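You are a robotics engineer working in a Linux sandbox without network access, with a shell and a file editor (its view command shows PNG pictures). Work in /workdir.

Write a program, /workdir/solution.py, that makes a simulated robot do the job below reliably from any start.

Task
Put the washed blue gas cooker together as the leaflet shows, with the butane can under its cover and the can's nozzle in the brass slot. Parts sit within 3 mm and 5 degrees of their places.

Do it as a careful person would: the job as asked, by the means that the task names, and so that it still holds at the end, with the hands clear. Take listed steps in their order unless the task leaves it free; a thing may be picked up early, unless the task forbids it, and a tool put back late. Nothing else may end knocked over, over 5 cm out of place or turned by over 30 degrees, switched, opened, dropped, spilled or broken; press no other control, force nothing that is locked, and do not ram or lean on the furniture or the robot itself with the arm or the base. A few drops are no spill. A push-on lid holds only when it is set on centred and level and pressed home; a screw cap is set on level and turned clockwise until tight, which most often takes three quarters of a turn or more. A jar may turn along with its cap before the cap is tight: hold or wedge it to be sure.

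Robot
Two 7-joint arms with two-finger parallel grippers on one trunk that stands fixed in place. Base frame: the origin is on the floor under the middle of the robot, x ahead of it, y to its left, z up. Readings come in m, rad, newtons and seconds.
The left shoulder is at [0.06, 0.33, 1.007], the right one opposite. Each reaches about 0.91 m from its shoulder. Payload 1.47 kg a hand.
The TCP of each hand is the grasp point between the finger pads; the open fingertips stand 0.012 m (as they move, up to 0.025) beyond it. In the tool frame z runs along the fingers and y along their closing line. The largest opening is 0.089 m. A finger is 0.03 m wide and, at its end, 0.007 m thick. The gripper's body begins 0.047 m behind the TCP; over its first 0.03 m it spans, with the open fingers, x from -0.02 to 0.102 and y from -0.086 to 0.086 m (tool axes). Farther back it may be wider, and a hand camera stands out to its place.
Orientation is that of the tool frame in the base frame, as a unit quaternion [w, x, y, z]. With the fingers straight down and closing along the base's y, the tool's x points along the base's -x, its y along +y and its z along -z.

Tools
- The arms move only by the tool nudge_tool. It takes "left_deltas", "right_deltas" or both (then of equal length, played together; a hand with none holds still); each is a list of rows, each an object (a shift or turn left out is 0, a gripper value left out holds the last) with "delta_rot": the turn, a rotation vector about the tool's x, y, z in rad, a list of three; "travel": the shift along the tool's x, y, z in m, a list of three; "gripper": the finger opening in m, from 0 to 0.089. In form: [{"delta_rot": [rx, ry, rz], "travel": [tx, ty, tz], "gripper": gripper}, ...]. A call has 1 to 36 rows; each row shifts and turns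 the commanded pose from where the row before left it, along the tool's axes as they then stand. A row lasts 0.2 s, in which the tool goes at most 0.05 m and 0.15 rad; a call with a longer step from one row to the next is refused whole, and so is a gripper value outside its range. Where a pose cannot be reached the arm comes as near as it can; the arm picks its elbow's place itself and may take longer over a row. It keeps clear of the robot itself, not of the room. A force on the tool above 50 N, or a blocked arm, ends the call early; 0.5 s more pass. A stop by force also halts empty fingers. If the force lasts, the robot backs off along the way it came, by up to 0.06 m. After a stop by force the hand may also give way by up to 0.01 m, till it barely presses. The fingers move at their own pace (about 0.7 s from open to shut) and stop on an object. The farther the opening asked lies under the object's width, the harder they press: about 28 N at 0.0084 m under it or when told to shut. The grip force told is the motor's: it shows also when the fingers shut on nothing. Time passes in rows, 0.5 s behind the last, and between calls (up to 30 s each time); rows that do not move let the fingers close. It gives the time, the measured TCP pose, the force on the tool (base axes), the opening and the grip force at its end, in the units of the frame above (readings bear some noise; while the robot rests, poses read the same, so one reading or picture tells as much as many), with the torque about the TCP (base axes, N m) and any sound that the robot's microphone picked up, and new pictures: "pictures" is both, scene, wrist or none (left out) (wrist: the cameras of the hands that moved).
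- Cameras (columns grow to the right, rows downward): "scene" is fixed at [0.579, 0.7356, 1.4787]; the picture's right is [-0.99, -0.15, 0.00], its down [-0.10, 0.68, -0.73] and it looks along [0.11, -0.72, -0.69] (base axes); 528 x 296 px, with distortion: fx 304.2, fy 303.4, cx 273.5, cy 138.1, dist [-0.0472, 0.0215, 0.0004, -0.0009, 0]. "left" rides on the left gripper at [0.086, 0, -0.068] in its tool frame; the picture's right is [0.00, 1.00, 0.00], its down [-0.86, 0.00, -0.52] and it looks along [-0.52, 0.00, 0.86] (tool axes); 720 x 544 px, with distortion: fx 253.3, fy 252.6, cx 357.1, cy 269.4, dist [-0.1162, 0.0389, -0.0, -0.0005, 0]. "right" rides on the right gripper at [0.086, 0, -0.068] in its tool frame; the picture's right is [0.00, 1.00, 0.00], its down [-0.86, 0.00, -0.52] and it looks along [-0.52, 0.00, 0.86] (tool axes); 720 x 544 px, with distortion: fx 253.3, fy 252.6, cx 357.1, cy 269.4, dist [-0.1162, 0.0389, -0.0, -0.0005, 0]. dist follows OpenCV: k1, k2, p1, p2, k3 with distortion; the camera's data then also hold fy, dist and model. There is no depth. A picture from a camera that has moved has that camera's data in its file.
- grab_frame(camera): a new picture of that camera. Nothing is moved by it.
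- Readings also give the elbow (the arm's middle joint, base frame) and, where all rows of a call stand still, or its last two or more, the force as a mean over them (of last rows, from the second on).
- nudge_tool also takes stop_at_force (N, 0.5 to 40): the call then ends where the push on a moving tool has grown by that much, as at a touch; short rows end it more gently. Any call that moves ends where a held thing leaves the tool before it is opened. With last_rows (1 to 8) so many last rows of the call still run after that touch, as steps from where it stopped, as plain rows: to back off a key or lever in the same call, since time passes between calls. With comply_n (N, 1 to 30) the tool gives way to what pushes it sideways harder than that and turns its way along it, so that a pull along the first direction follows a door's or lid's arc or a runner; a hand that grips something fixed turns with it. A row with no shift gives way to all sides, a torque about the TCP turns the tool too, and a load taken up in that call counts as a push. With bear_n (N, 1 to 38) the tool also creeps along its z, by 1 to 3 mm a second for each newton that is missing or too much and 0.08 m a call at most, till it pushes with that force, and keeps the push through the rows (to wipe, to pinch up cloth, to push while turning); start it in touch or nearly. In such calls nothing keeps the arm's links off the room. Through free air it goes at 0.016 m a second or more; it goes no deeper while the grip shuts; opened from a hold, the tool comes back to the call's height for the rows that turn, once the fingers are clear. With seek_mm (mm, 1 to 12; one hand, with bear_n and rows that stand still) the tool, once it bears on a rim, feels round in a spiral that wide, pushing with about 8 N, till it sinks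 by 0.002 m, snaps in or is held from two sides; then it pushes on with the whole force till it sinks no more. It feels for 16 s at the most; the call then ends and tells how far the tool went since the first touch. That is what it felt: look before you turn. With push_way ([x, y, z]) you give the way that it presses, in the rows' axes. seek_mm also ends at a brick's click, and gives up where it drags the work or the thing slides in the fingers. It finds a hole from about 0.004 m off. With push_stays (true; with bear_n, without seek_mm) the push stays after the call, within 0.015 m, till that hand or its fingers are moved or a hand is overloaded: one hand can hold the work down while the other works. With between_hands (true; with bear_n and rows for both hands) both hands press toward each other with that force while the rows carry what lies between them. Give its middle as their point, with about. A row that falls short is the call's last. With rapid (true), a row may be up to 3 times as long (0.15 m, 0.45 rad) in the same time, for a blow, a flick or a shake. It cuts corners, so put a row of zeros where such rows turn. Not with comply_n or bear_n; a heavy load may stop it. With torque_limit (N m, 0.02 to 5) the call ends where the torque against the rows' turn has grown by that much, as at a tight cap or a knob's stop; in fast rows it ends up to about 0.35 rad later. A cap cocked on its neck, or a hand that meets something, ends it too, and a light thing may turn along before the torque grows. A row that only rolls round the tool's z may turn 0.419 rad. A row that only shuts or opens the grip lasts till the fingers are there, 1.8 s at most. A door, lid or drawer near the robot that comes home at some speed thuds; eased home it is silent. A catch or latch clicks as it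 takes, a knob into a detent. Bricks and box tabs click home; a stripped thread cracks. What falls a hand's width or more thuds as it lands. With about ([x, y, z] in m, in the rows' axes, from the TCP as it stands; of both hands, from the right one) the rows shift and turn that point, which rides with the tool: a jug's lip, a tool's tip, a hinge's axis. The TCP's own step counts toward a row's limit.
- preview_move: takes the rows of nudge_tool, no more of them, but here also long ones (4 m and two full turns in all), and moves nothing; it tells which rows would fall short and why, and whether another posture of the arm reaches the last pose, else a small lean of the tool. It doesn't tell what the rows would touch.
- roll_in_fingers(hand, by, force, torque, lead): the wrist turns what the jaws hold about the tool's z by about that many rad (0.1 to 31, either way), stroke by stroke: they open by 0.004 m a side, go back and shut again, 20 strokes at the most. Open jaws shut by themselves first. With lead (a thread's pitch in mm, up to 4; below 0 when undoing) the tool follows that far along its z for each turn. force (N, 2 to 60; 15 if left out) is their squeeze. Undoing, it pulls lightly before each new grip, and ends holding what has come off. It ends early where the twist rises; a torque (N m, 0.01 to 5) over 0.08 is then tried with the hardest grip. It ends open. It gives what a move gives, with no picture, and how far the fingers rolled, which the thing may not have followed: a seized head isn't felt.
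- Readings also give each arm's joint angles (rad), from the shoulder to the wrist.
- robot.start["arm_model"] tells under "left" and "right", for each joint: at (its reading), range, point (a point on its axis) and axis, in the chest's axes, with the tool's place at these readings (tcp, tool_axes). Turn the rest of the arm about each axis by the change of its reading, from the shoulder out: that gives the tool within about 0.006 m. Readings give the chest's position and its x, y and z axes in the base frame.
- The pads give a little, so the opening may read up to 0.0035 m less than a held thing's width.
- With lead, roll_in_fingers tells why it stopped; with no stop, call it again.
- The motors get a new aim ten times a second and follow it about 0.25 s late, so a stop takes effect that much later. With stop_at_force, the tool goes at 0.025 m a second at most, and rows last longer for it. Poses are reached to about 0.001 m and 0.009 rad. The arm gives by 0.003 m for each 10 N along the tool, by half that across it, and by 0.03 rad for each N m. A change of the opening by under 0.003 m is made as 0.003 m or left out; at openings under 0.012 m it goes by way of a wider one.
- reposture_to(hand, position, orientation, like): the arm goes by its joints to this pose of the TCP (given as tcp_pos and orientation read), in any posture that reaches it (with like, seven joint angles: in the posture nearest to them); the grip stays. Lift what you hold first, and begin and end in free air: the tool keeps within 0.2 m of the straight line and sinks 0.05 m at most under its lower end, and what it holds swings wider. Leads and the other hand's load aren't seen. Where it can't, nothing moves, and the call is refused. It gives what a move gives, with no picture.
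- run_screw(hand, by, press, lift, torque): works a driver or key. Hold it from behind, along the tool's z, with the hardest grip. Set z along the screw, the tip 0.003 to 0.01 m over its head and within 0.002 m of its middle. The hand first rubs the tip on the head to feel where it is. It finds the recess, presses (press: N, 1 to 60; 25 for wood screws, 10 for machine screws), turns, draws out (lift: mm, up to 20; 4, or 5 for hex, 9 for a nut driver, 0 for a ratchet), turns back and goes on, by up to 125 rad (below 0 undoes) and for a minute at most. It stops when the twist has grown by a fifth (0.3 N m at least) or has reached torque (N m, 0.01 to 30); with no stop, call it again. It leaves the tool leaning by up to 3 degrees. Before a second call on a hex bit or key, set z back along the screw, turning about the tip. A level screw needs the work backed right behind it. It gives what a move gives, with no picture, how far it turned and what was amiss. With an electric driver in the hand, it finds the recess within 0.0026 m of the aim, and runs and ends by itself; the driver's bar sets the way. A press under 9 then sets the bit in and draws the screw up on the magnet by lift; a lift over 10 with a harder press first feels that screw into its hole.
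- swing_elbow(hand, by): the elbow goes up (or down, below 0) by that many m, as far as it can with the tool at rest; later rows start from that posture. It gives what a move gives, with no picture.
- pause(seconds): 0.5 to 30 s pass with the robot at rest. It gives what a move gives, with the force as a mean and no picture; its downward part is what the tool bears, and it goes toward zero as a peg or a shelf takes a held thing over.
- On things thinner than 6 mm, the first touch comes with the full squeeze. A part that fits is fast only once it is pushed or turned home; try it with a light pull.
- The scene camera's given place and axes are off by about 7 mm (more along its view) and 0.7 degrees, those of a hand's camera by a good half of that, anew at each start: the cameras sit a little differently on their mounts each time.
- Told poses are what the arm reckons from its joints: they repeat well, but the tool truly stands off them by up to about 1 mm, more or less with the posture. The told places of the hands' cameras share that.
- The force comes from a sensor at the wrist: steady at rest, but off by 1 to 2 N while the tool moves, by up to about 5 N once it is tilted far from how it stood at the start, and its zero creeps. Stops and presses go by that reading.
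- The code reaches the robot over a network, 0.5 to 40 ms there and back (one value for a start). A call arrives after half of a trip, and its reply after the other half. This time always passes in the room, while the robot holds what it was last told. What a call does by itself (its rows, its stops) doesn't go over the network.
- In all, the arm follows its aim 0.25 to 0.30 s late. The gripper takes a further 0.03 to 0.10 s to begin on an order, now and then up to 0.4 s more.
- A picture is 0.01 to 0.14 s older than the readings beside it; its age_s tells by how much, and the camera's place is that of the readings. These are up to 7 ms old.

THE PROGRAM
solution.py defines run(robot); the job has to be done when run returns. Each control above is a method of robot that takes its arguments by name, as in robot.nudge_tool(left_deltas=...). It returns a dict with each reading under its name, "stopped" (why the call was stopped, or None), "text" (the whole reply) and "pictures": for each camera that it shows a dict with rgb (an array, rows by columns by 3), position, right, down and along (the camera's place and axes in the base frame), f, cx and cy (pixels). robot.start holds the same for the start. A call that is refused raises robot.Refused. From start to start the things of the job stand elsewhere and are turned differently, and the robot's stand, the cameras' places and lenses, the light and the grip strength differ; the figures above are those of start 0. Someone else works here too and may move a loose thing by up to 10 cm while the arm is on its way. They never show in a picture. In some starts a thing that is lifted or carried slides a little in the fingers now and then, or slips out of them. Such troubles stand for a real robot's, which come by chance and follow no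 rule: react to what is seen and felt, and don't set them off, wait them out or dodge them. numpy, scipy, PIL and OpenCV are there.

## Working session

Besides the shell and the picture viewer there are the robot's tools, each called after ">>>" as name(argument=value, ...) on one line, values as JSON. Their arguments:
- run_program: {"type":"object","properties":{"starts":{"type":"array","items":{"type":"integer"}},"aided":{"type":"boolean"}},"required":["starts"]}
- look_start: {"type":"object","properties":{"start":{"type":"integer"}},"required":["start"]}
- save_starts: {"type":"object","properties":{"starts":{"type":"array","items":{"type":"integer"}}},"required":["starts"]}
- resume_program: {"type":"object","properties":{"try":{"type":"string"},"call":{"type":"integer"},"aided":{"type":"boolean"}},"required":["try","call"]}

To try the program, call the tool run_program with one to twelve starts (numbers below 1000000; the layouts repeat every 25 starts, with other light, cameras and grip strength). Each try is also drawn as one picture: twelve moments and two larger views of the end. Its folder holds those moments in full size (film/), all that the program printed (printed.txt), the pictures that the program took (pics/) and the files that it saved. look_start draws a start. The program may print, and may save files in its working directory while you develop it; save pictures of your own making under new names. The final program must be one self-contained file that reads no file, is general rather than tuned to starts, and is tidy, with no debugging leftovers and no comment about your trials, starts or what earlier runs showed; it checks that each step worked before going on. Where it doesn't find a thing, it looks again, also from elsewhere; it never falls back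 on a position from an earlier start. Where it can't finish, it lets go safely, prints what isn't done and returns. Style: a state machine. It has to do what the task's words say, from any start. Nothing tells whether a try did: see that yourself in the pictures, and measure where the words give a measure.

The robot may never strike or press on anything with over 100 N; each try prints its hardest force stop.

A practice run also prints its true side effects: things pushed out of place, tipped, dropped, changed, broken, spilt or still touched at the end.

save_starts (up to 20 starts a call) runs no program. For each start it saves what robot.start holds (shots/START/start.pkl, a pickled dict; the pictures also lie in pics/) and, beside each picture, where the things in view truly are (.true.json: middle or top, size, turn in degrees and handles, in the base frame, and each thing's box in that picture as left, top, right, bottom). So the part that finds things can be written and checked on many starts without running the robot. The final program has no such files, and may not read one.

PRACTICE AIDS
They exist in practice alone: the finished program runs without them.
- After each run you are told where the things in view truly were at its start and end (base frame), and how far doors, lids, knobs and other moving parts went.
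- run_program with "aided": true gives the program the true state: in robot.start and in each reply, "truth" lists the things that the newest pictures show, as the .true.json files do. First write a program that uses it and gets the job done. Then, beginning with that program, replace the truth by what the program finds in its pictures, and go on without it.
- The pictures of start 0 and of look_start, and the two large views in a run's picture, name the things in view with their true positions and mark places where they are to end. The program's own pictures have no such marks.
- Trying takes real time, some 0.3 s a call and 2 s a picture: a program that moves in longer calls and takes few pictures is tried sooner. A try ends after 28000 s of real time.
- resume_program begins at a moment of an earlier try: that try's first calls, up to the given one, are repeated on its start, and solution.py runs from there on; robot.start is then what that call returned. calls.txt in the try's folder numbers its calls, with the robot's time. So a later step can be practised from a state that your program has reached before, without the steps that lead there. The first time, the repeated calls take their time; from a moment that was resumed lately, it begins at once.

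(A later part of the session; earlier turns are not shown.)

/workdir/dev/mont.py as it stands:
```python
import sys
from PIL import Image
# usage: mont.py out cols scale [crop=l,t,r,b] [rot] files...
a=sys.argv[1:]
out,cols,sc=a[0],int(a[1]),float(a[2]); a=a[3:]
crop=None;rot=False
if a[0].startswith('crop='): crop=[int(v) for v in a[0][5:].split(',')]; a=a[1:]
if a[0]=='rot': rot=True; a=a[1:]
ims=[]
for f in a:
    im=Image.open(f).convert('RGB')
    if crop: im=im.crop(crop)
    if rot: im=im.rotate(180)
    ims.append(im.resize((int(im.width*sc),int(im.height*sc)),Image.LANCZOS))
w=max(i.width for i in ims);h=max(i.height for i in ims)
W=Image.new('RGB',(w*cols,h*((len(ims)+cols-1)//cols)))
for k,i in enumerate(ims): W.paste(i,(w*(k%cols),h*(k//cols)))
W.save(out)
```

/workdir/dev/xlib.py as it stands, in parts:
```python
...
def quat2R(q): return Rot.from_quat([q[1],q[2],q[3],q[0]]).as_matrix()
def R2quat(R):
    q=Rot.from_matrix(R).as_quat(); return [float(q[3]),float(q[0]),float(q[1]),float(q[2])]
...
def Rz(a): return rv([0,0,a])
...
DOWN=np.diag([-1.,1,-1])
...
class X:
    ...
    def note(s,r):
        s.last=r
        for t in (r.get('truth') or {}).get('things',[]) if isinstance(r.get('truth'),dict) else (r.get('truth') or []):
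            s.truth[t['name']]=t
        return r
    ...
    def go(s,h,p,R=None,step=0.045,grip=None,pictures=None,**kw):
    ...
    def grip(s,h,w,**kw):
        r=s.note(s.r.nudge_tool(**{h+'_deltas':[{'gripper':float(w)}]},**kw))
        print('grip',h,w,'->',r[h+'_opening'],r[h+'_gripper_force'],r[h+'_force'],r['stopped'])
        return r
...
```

View /workdir/v/a.png

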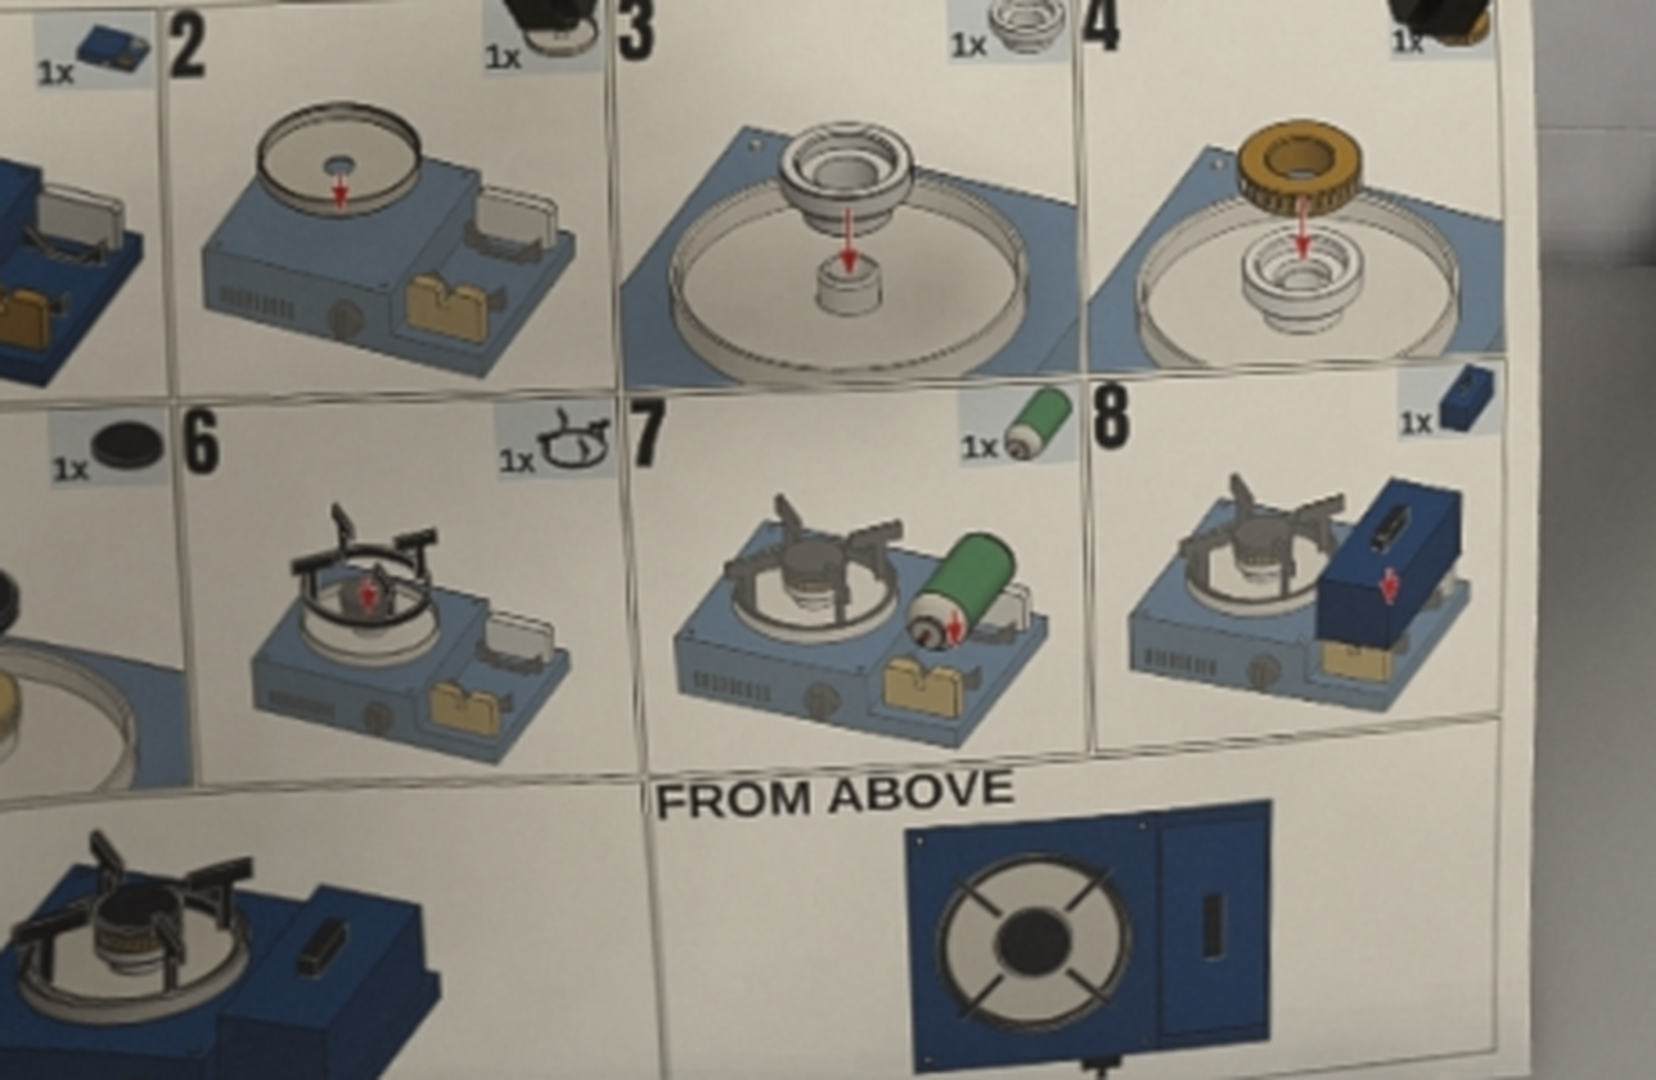

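```bash
cd /workdir; P=runs/006_start21/pics; python3 dev/mont.py v/a.png 3 0.95 crop=60,40,660,440 rot $P/{002,003,004,006,007,009,011,012,015}_right.png; python3 dev/mont.py v/b.png 3 0.95 crop=60,40,660,440 rot $P/{016,017,020,022,023,025,030,031,034}_right.png;  python3 dev/mont.py v/c.png 4 1.3 crop=200,120,520,420 rot $P/{037,038,040,042,043,045,047,049,053,054,055,060}_left.png
```

```text
(no output)
```

View /workdir/v/a.png

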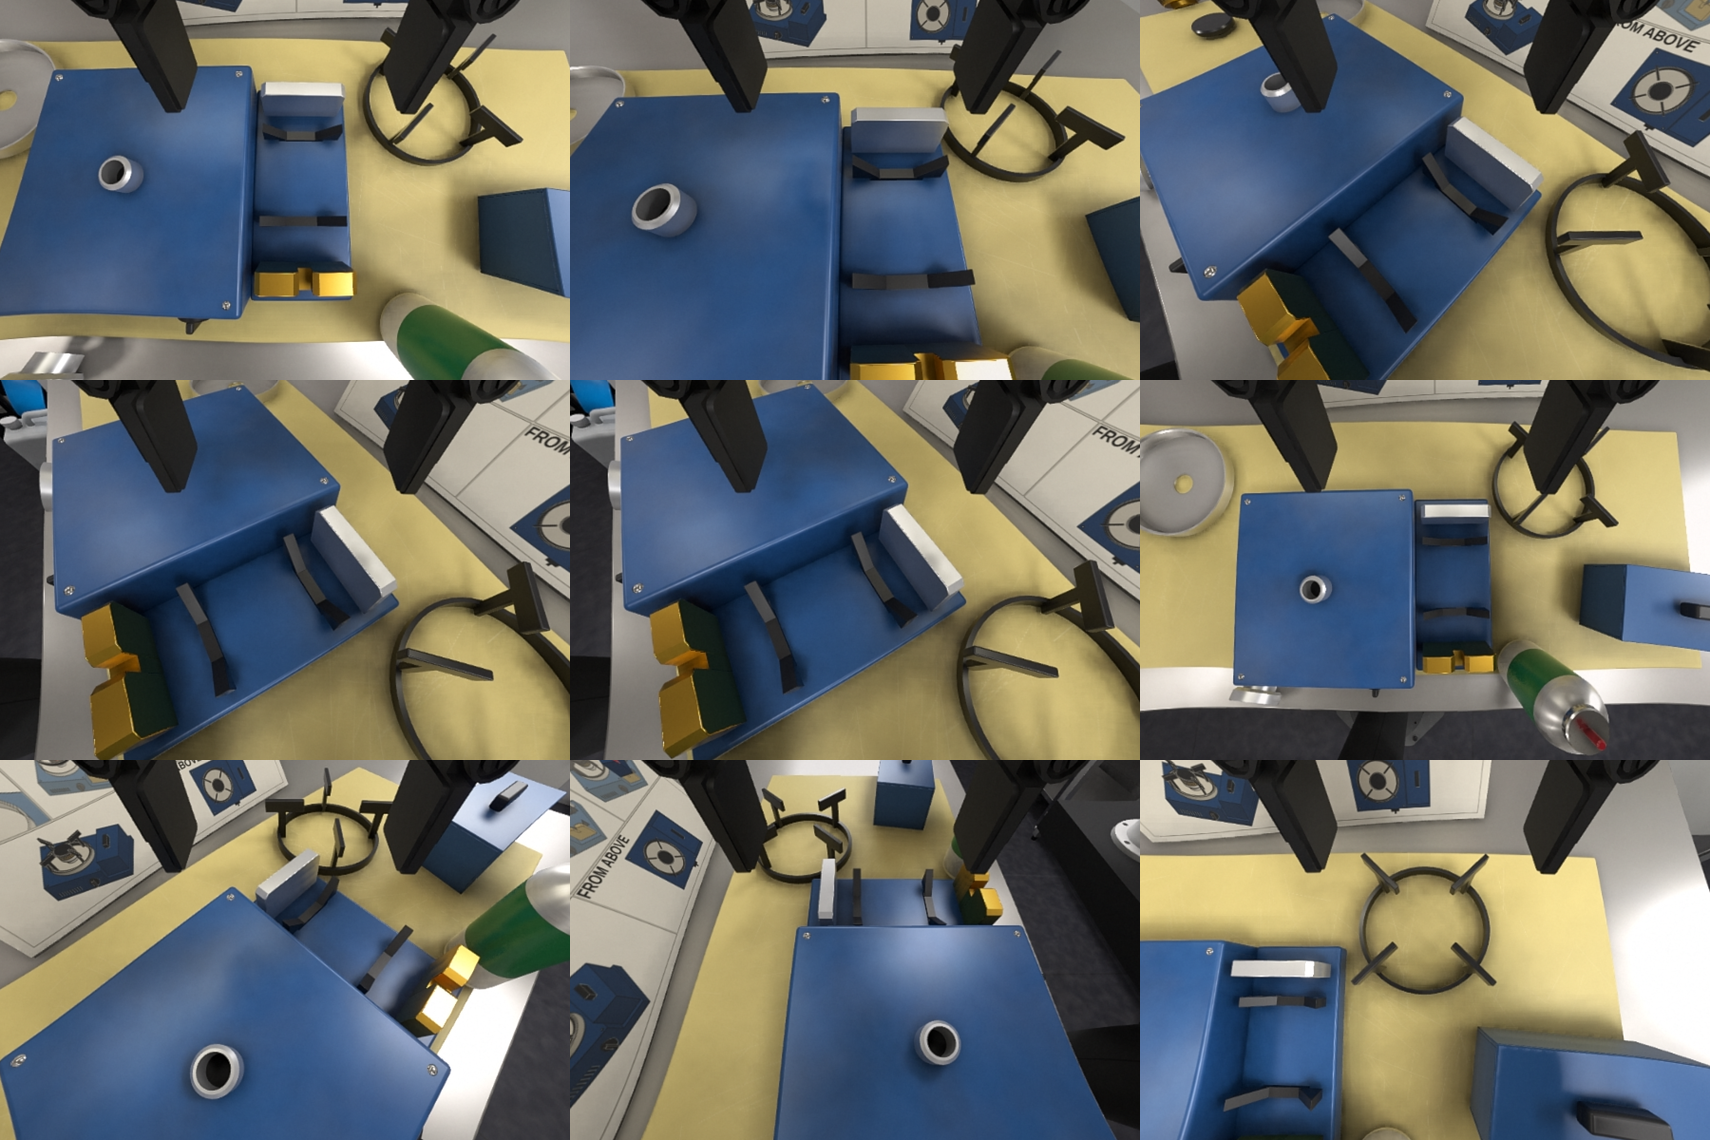

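View /workdir/v/b.png

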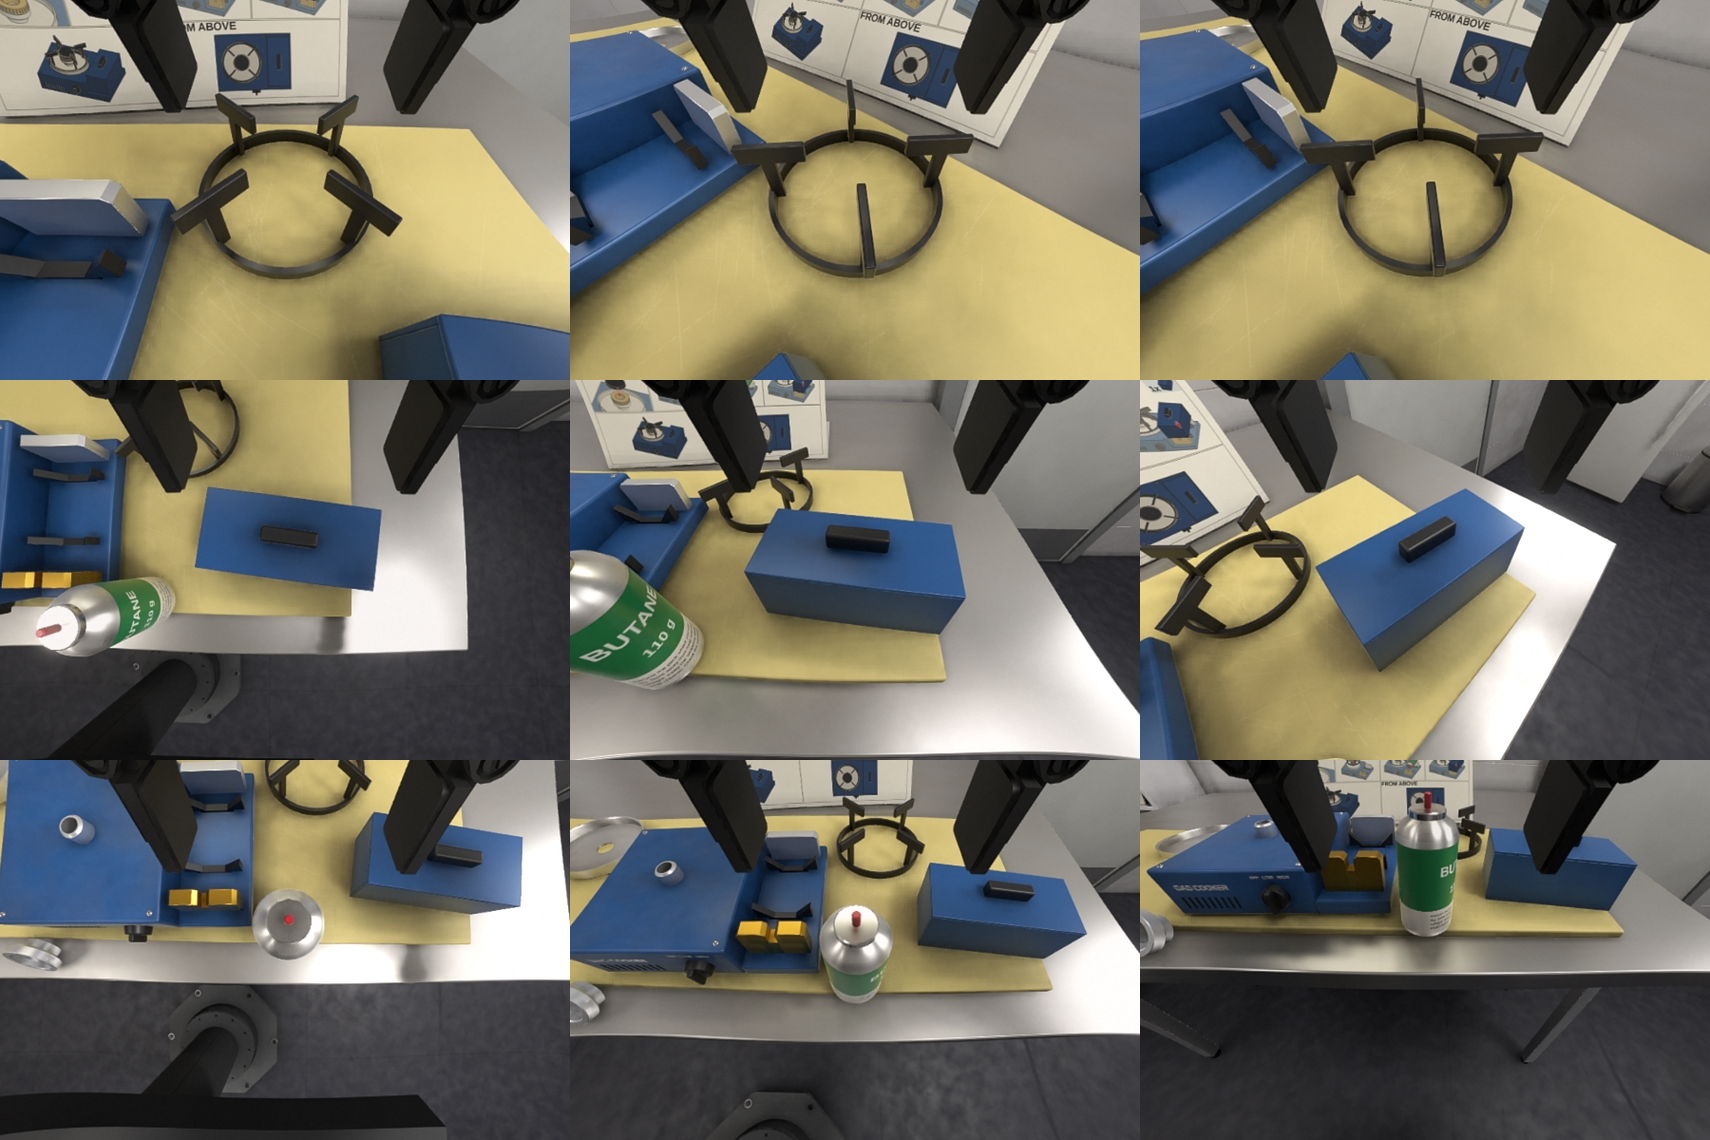

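View /workdir/v/c.png

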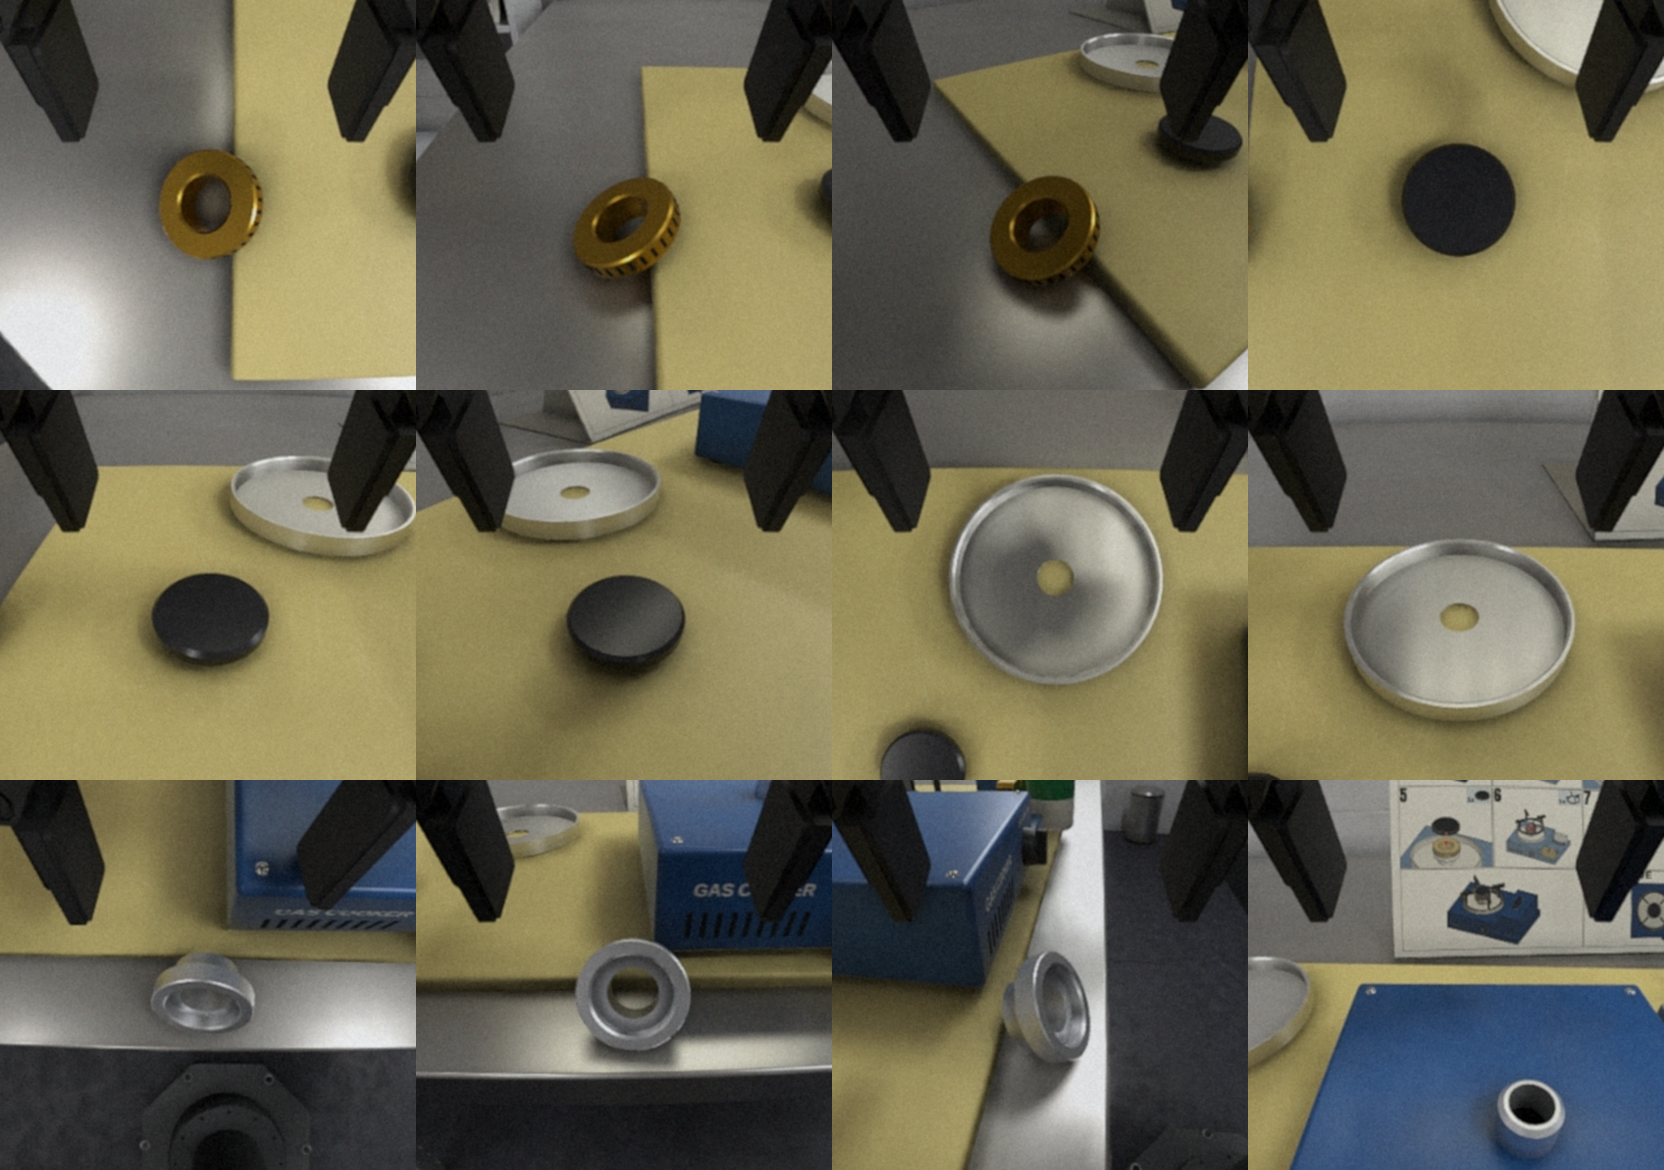

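```bash
cd /workdir; python3 -c "
import pickle,numpy as np
from scipy.spatial.transform import Rotation as Rot
np.set_printoptions(precision=4,suppress=True,linewidth=150)
for s in range(0,25,3):
    st=pickle.load(open(f'shots/{s}/start.pkl','rb'))
    for h in ['left','right']:
        q=st[h+'_orientation'];R=Rot.from_quat([q[1],q[2],q[3],q[0]]).as_matrix();p=np.array(st[h+'_tcp_pos'])
        c=st['pictures'][h]
        print(s,h,R.T@(c['position']-p),R.T@c['along'],R.T@c['right'],c['cx'],c['cy'],p)
"
python3 dev/mont.py v/a.png 5 0.5 shots/{0,1,2,3,4,5,6,7,8,9,10,11,12,13,14,15,16,17,18,19}/pics/000_left.png
```

```text
0 left [ 0.0869  0.0013 -0.0676] [-0.5181  0.0009  0.8553] [ 0.0007  1.     -0.0007] 357.1 269.4 [0.3739 0.1157 1.1066]
0 right [ 0.0868  0.     -0.0685] [-0.5173  0.0001  0.8558] [0.0009 1.     0.0004] 357.1 269.4 [ 0.4072 -0.2199  1.0906]
3 left [ 0.0856 -0.0006 -0.0674] [-0.5184 -0.0007  0.8552] [-0.0002  1.      0.0007] 357.1 269.4 [0.4339 0.1615 1.0266]
3 right [ 0.0867  0.0004 -0.0687] [-0.5187 -0.0015  0.855 ] [-0.0006  1.      0.0015] 357.1 269.4 [ 0.4197 -0.1955  1.0833]
6 left [ 0.0856 -0.0003 -0.0673] [-0.5166 -0.0006  0.8562] [0.0004 1.     0.001 ] 357.1 269.4 [0.4141 0.2064 1.0914]
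6 right [ 0.0866  0.0004 -0.0684] [-0.5162 -0.0006  0.8565] [0.     1.     0.0008] 357.1 269.4 [ 0.4447 -0.6744  0.9971]
9 left [ 0.0887  0.0007 -0.0663] [-0.5176  0.0008  0.8557] [ 0.0002  1.     -0.0009] 357.1 269.4 [0.372  0.1234 1.0969]
9 right [ 0.0868 -0.0003 -0.0683] [-0.5177  0.0013  0.8556] [ 0.0005  1.     -0.0011] 357.1 269.4 [ 0.338  -0.1977  1.1183]
12 left [ 0.0852 -0.0003 -0.0675] [-0.5187 -0.0013  0.855 ] [-0.001   1.      0.0009] 357.1 269.4 [0.445  0.1267 1.0184]
12 right [ 0.0868  0.0004 -0.0683] [-0.5182 -0.0024  0.8553] [-0.0016  1.      0.0018] 357.1 269.4 [ 0.3972 -0.2379  1.0424]
15 left [ 0.0856 -0.0001 -0.0676] [-0.5165 -0.0004  0.8563] [0.0013 1.     0.0011] 357.1 269.4 [0.3321 0.2075 1.1268]
15 right [ 0.0865  0.0003 -0.0679] [-0.518   0.0002  0.8554] [0.0009 1.     0.0003] 357.1 269.4 [ 0.438  -0.1501  1.0496]
18 left [ 0.0873  0.     -0.0675] [-0.5161  0.0007  0.8565] [ 0.0009  1.     -0.0003] 357.1 269.4 [0.3804 0.0926 1.108 ]
18 right [ 0.0865  0.0001 -0.068 ] [-0.5169  0.0009  0.856 ] [ 0.0012  1.     -0.0002] 357.1 269.4 [ 0.4768 -0.3142  1.0253]
21 left [ 0.086   0.0009 -0.0671] [-0.5181 -0.0016  0.8554] [-0.0006  1.      0.0015] 357.1 269.4 [0.3719 0.1226 1.1045]
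21 right [ 0.0872 -0.0003 -0.0686] [-0.5168 -0.0015  0.8562] [0.0004 1.     0.002 ] 357.1 269.4 [ 0.4182 -0.1972  1.0263]
24 left [ 0.0868 -0.0007 -0.0678] [-0.5177 -0.0005  0.8555] [0.0004 1.     0.0009] 357.1 269.4 [0.4332 0.1628 1.0665]
24 right [ 0.0864  0.0003 -0.0683] [-0.518  -0.0005  0.8554] [0.0008 1.     0.001 ] 357.1 269.4 [ 0.3893 -0.2515  1.0744]
```

View /workdir/v/a.png

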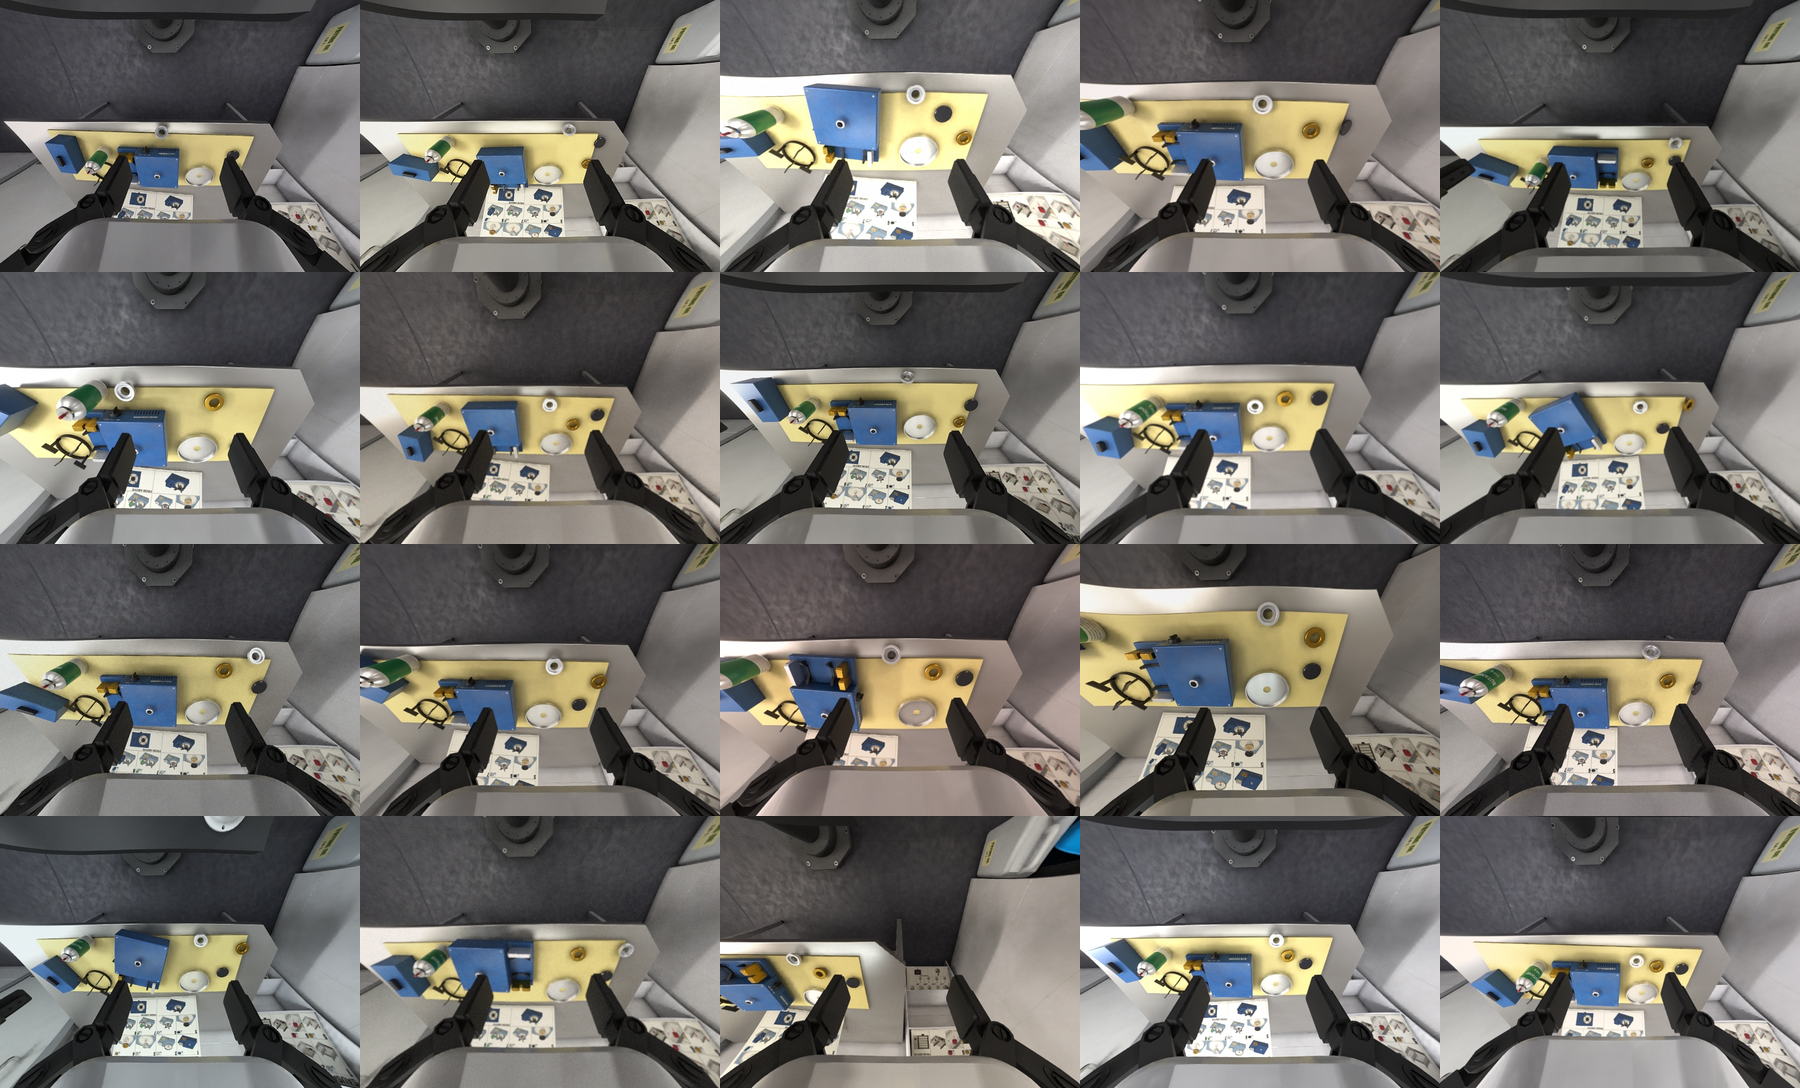

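```bash
cd /workdir; cat > dev/e1.py <<'EOF'
def camrel(r,h):
    R=quat2R(r[h+'_orientation']);p=np.array(r[h+'_tcp_pos']);c=r['pictures'][h]
    print('   cam',np.round(R.T@(c['position']-p),4),np.round(R.T@c['along'],4),np.round(R.T@c['right'],4),c['age_s'])
def run(robot):
    x=X(robot)
    h='left'
    r=x.go(h,[0.5,0.25,1.0],DOWN,pictures='wrist'); camrel(r,h)
    for i in range(3):
        r=x.note(robot.nudge_tool(left_deltas=[{}],pictures='wrist')); print('zero',r[h+'_tcp_pos'],r[h+'_orientation'],r['t']); camrel(r,h)
    r=robot.grab_frame(camera='left'); print(r.keys(), r['text'])
    for i in range(8):
        r=x.note(robot.nudge_tool(left_deltas=[{'travel':[0.0003,0,0]}])); print('small',r[h+'_tcp_pos'],r[h+'_orientation'])
    for i in range(8):
        r=x.note(robot.nudge_tool(left_deltas=[{'travel':[-0.0003,0.0003,0]}])); print('small',r[h+'_tcp_pos'],r[h+'_orientation'])
    for i in range(5):
        r=x.go(h,[0.5,0.25,1.0],DOWN)
    for i in range(3):
        r=x.note(robot.pause(seconds=0.5)); print('pause',r[h+'_tcp_pos'],r[h+'_orientation'],r[h+'_force'])
    for yaw in (1.0,2.5,4.0,-0.3):
        t=x.last['t']
        R=Rz(yaw)@DOWN
        try:
            r=x.note(robot.reposture_to(hand=h,position=[0.55,0.2,1.0],orientation=R2quat(R),like=[0.3,0,0,1.5,0,1.5,-2.8+yaw]))
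            print('rep',r['t']-t,r[h+'_tcp_pos'],r[h+'_orientation'],R2quat(R),r[h+'_joint angles'],r['stopped'])
            r=x.note(robot.nudge_tool(left_deltas=[{}],pictures='wrist')); camrel(r,h)
        except robot.Refused as e: print('refused',e)
    print(r['text'])
    r=robot.preview_move(left_deltas=[{'travel':[-0.1,0,0]},{'travel':[-0.3,0,0]}]); print(r)
    r=robot.preview_move(left_deltas=[{'travel':[-0.01,0,0]}]); print(r)
    for w in (0.07,0.056,0.03,0.012,0.0):
        r=x.grip(h,w,pictures='wrist')
EOF
cat dev/xlib.py dev/e1.py > solution.py
```

```text
(no output)
```

>>> run_program(starts=[3])

```text
start 3: the program ran to its end; ended at 45 s after 44 calls; force stops 0; side effects: none; picture: runs/007_start3/film.png
truly, at the start (base frame, m): blue cooker body middle [0.593, -0.021, 0.793], turned -91.0 degrees; round drip pan middle [0.68, 0.213, 0.76], turned -91.0 degrees; black pan support middle [0.67, -0.257, 0.78], turned -91.0 degrees; silver burner cup middle [0.449, 0.167, 0.764], turned 79.0 degrees; brass flame ring middle [0.533, 0.317, 0.76], turned 89.0 degrees; black burner cap middle [0.524, 0.431, 0.754], turned -127.0 degrees; green butane can middle [0.452, -0.246, 0.82], turned 77.0 degrees; blue can cover middle [0.578, -0.391, 0.794], turned -91.0 degrees; yellow prep board middle [0.602, -0.021, 0.746], turned -91.0 degrees
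truly, at the end (base frame, m): blue cooker body middle [0.593, -0.021, 0.793], turned -91.0 degrees; round drip pan middle [0.68, 0.213, 0.76], turned -91.0 degrees; black pan support middle [0.67, -0.257, 0.78], turned -91.0 degrees; silver burner cup middle [0.449, 0.167, 0.764], turned 79.0 degrees; brass flame ring middle [0.533, 0.317, 0.76], turned 89.0 degrees; black burner cap middle [0.524, 0.431, 0.754], turned -127.0 degrees; green butane can middle [0.452, -0.246, 0.82], turned 77.0 degrees; blue can cover middle [0.578, -0.391, 0.794], turned -91.0 degrees; yellow prep board middle [0.602, -0.021, 0.746], turned -91.0 degrees
01 -5.000e-04  8.559e-01] [-1.000e-04  9.999e-01  6.000e-04] 0.103
rep 2.3999999999999986 [0.5498, 0.1999, 0.9999] [0.001, 0.949, -0.315, -0.001] [0.0, 0.9489846193555862, -0.3153223623952687, 0.0] [0.304, 0.105, -0.047, 1.82, 0.009, 1.216, -0.387] None
   cam [ 0.088   0.     -0.0673] [-5.163e-01 -5.000e-04  8.565e-01] [-4.e-04  1.e+00  4.e-04] 0.117
rep 2.3999999999999986 [0.5497, 0.1997, 0.9998] [0.002, 0.909, 0.417, 0.001] [0.0, 0.9092974268256816, 0.4161468365471424, 0.0] [0.353, 0.103, -0.098, 1.826, 0.012, 1.211, 1.11] None
   cam [ 0.0869  0.0013 -0.0675] [-5.175e-01  7.000e-04  8.557e-01] [-7.0e-04  1.0e+00 -1.3e-03] 0.12
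rep 5.399999999999999 [0.55, 0.2005, 1.0001] [-0.001, 0.149, 0.989, -0.001] [0.0, 0.14943813247359922, 0.9887710779360424, 0.0] [-0.679, 0.188, 1.012, 1.815, -0.168, 1.232, -3.058] None
   cam [ 0.0857 -0.0007 -0.0675] [-5.183e-01  6.000e-04  8.552e-01] [ 1.e-03  1.e+00 -1.e-04] 0.106
t: 39.3
left_tcp_pos: [0.5501, 0.2005, 1.0001]
left_orientation: [-0.001, 0.149, 0.989, -0.001]
left_force: [0.0, 0.1, 0.1]
left_mean force: [-0.02, 0.0, 0.1]
left_ft_torque: [-0.01, 0.0, 0.0]
left_opening: 0.0887
left_gripper_force: 0.1
left_joint angles: [-0.677, 0.188, 1.012, 1.815, -0.168, 1.232, -3.058]
left_elbow: [0.1521, 0.3469, 1.29]
right_tcp_pos: [0.4197, -0.1955, 1.0833]
right_orientation: [0.0, 0.0, 1.0, 0.0]
right_force: [0.1, -0.3, -0.2]
right_mean force: [0.0, -0.12, -0.15]
right_ft_torque: [0.05, 0.01, 0.0]
right_opening: 0.0887
right_gripper_force: 0.2
right_joint angles: [1.417, -0.518, -0.805, 2.014, -0.367, 1.508, -2.435]
right_elbow: [0.08, -0.4479, 1.2789]
left joints allow a turn about the tool's z of: [0.524, -6.109]
chest position: [-0.0, 0.0, 1.007]
chest axes: [[1.0, 0.0, 0.0], [0.0, 1.0, 0.0], [0.0, 0.0, 1.0]]
{'stopped': None, 'text': 'left hand would fall short: row 2 (row 2: joint 7 at its end (1 is at the shoulder); short by 0.228 m and 0.0 rad; no clear posture reaches the last pose from here)', 'left hand would fall short': 'row 2 (row 2: joint 7 at its end (1 is at the shoulder); short by 0.228 m and 0.0 rad; no clear posture reaches the last pose from here)', 'pictures': {}}
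{'stopped': None, 'text': 'every row is in reach', 'every row is in reach': '', 'pictures': {}}
grip left 0.07 -> 0.0699 0.1 [0.1, 0.0, 0.2] None
grip left 0.056 -> 0.056 0.0 [-0.2, 0.1, 0.5] None
grip left 0.03 -> 0.03 0.0 [0.0, -0.1, 0.1] None
grip left 0.012 -> 0.012 0.1 [0.0, 0.1, 0.3] None
grip left 0.0 -> 0.0 22.3 [-0.1, 0.0, 0.1] None
```

```bash
cd /workdir; head -40 runs/007_start3/printed.txt | cut -c1-220; ls runs/007_start3/pics | grep png | tr '\n' ' '; python3 dev/mont.py v/a.png 3 0.9 crop=0,200,720,544 $(ls runs/007_start3/pics/*left.png | tail -6)
```

```text
go left [0.5  0.25 1.  ] err [-0.2  0.1  0.7] 0.2 F [0.3, 0.1, 0.5] open 0.0887 None q [1.463, -0.276, -1.175, 2.04, -0.271, 1.223, -2.745]
   cam [ 0.0856 -0.0006 -0.0676] [-5.188e-01  4.000e-04  8.549e-01] [ 8.e-04  1.e+00 -0.e+00] 0.128
zero [0.5, 0.2504, 0.9997] [0.0, 0.0, 1.0, 0.0] 2.0
   cam [ 0.0858 -0.0006 -0.0674] [-5.179e-01 -4.000e-04  8.554e-01] [-1.e-04  1.e+00  3.e-04] 0.101
zero [0.4999, 0.2503, 0.9998] [0.0, 0.0, 1.0, 0.0] 2.7
   cam [ 0.0858 -0.0006 -0.0673] [-5.179e-01 -6.000e-04  8.554e-01] [0.e+00 1.e+00 6.e-04] 0.098
zero [0.4999, 0.2503, 0.9998] [0.0, 0.0, 1.0, 0.0] 3.5
   cam [ 0.0857 -0.0006 -0.0673] [-5.180e-01 -5.000e-04  8.554e-01] [0.e+00 1.e+00 5.e-04] 0.105
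dict_keys(['stopped', 'text', 'taken', 'pictures']) taken
small [0.4999, 0.2504, 0.9998] [0.0, 0.0, 1.0, 0.0]
small [0.4999, 0.2504, 0.9998] [0.0, 0.0, 1.0, 0.0]
small [0.4988, 0.2504, 0.9999] [0.0, 0.0, 1.0, 0.0]
small [0.4989, 0.2505, 0.9999] [0.0, 0.0, 1.0, 0.0]
small [0.4989, 0.2505, 0.9999] [0.0, 0.0, 1.0, 0.0]
small [0.4978, 0.2506, 0.9999] [0.0, 0.0, 1.0, 0.0]
small [0.4979, 0.2506, 0.9999] [0.0, 0.0, 1.0, 0.0]
small [0.4979, 0.2506, 0.9999] [0.0, 0.0, 1.0, 0.0]
small [0.4979, 0.2506, 0.9999] [0.0, 0.0, 1.0, 0.0]
small [0.4979, 0.2506, 0.9999] [0.0, 0.0, 1.0, 0.0]
small [0.4979, 0.2506, 0.9999] [0.0, 0.0, 1.0, 0.0]
small [0.4991, 0.2513, 0.9999] [0.0, 0.0, 1.0, 0.0]
small [0.499, 0.2513, 0.9999] [0.0, 0.0, 1.0, 0.0]
small [0.499, 0.2514, 0.9999] [0.0, 0.0, 1.0, 0.0]
small [0.4993, 0.2527, 0.9998] [0.0, 0.0, 1.0, 0.0]
small [0.4993, 0.2525, 0.9998] [0.0, 0.0, 1.0, 0.0]
go left [0.5  0.25 1.  ] err [ 0.2  0.1 -0.5] 0.0 F [-0.1, 0.0, 0.3] open 0.0887 None q [1.485, -0.288, -1.19, 2.042, -0.286, 1.222, -2.731]
go left [0.5  0.25 1.  ] err [0.1 0.4 0.7] 0.0 F [0.3, 0.1, 0.0] open 0.0887 None q [1.484, -0.29, -1.189, 2.04, -0.286, 1.225, -2.731]
go left [0.5  0.25 1.  ] err [ 0.  -0.8 -0.3] 0.0 F [0.0, 0.2, -0.1] open 0.0887 None q [1.487, -0.286, -1.189, 2.042, -0.284, 1.222, -2.731]
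go left [0.5  0.25 1.  ] err [ 0.1  0.2 -0.3] 0.0 F [0.0, 0.0, -0.1] open 0.0887 None q [1.485, -0.288, -1.19, 2.042, -0.284, 1.222, -2.733]
go left [0.5  0.25 1.  ] err [0.1 0.1 0.6] 0.0 F [0.1, 0.0, 0.1] open 0.0887 None q [1.484, -0.29, -1.189, 2.04, -0.284, 1.225, -2.731]
pause [0.5001, 0.25, 1.0006] [0.0, 0.0, 1.0, 0.0] [0.2, 0.1, 0.1]
pause [0.5001, 0.25, 1.0006] [0.0, 0.0, 1.0, 0.0] [0.0, 0.2, 0.0]
pause [0.5001, 0.25, 1.0006] [0.0, 0.0, 1.0, 0.0] [-0.1, 0.0, -0.2]
rep 2.8999999999999986 [0.5498, 0.1995, 1.0] [-0.001, -0.478, 0.878, 0.0] [0.0, -0.47942553860420295, 0.8775825618903726, 0.0] [0.255, 0.106, 0.005, 1.817, 0.0, 1.22, -1.885] None
   cam [ 0.0865 -0.0015 -0.0673] [-5.171e-01 -5.000e-04  8.559e-01] [-1.000e-04  9.999e-01  6.000e-04] 0.103
rep 2.3999999999999986 [0.5498, 0.1999, 0.9999] [0.001, 0.949, -0.315, -0.001] [0.0, 0.9489846193555862, -0.3153223623952687, 0.0] [0.304, 0.105, -0.047, 1.82, 0.009, 1.216, -0.387] None
   cam [ 0.088   0.     -0.0673] [-5.163e-01 -5.000e-04  8.565e-01] [-4.e-04  1.e+00  4.e-04] 0.117
rep 2.3999999999999986 [0.5497, 0.1997, 0.9998] [0.002, 0.909, 0.417, 0.001] [0.0, 0.9092974268256816, 0.4161468365471424, 0.0] [0.353, 0.103, -0.098, 1.826, 0.012, 1.211, 1.11] None
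   cam [ 0.0869  0.0013 -0.0675] [-5.175e-01  7.000e-04  8.557e-01] [-7.0e-04  1.0e+00 -1.3e-03] 0.12
rep 5.399999999999999 [0.55, 0.2005, 1.0001] [-0.001, 0.149, 0.989, -0.001] [0.0, 0.14943813247359922, 0.9887710779360424, 0.0] [-0.679, 0.188, 1.012, 1.815, -0.168, 1.232, -3.058] None
000_left.png 000_right.png 000_scene.png 001_left.png 002_left.png 003_left.png 004_left.png 005_left.png 035_left.png 038_left.png 041_left.png 044_left.png 047_left.png 048_left.png 049_left.png 050_left.png 052_left.png 
```

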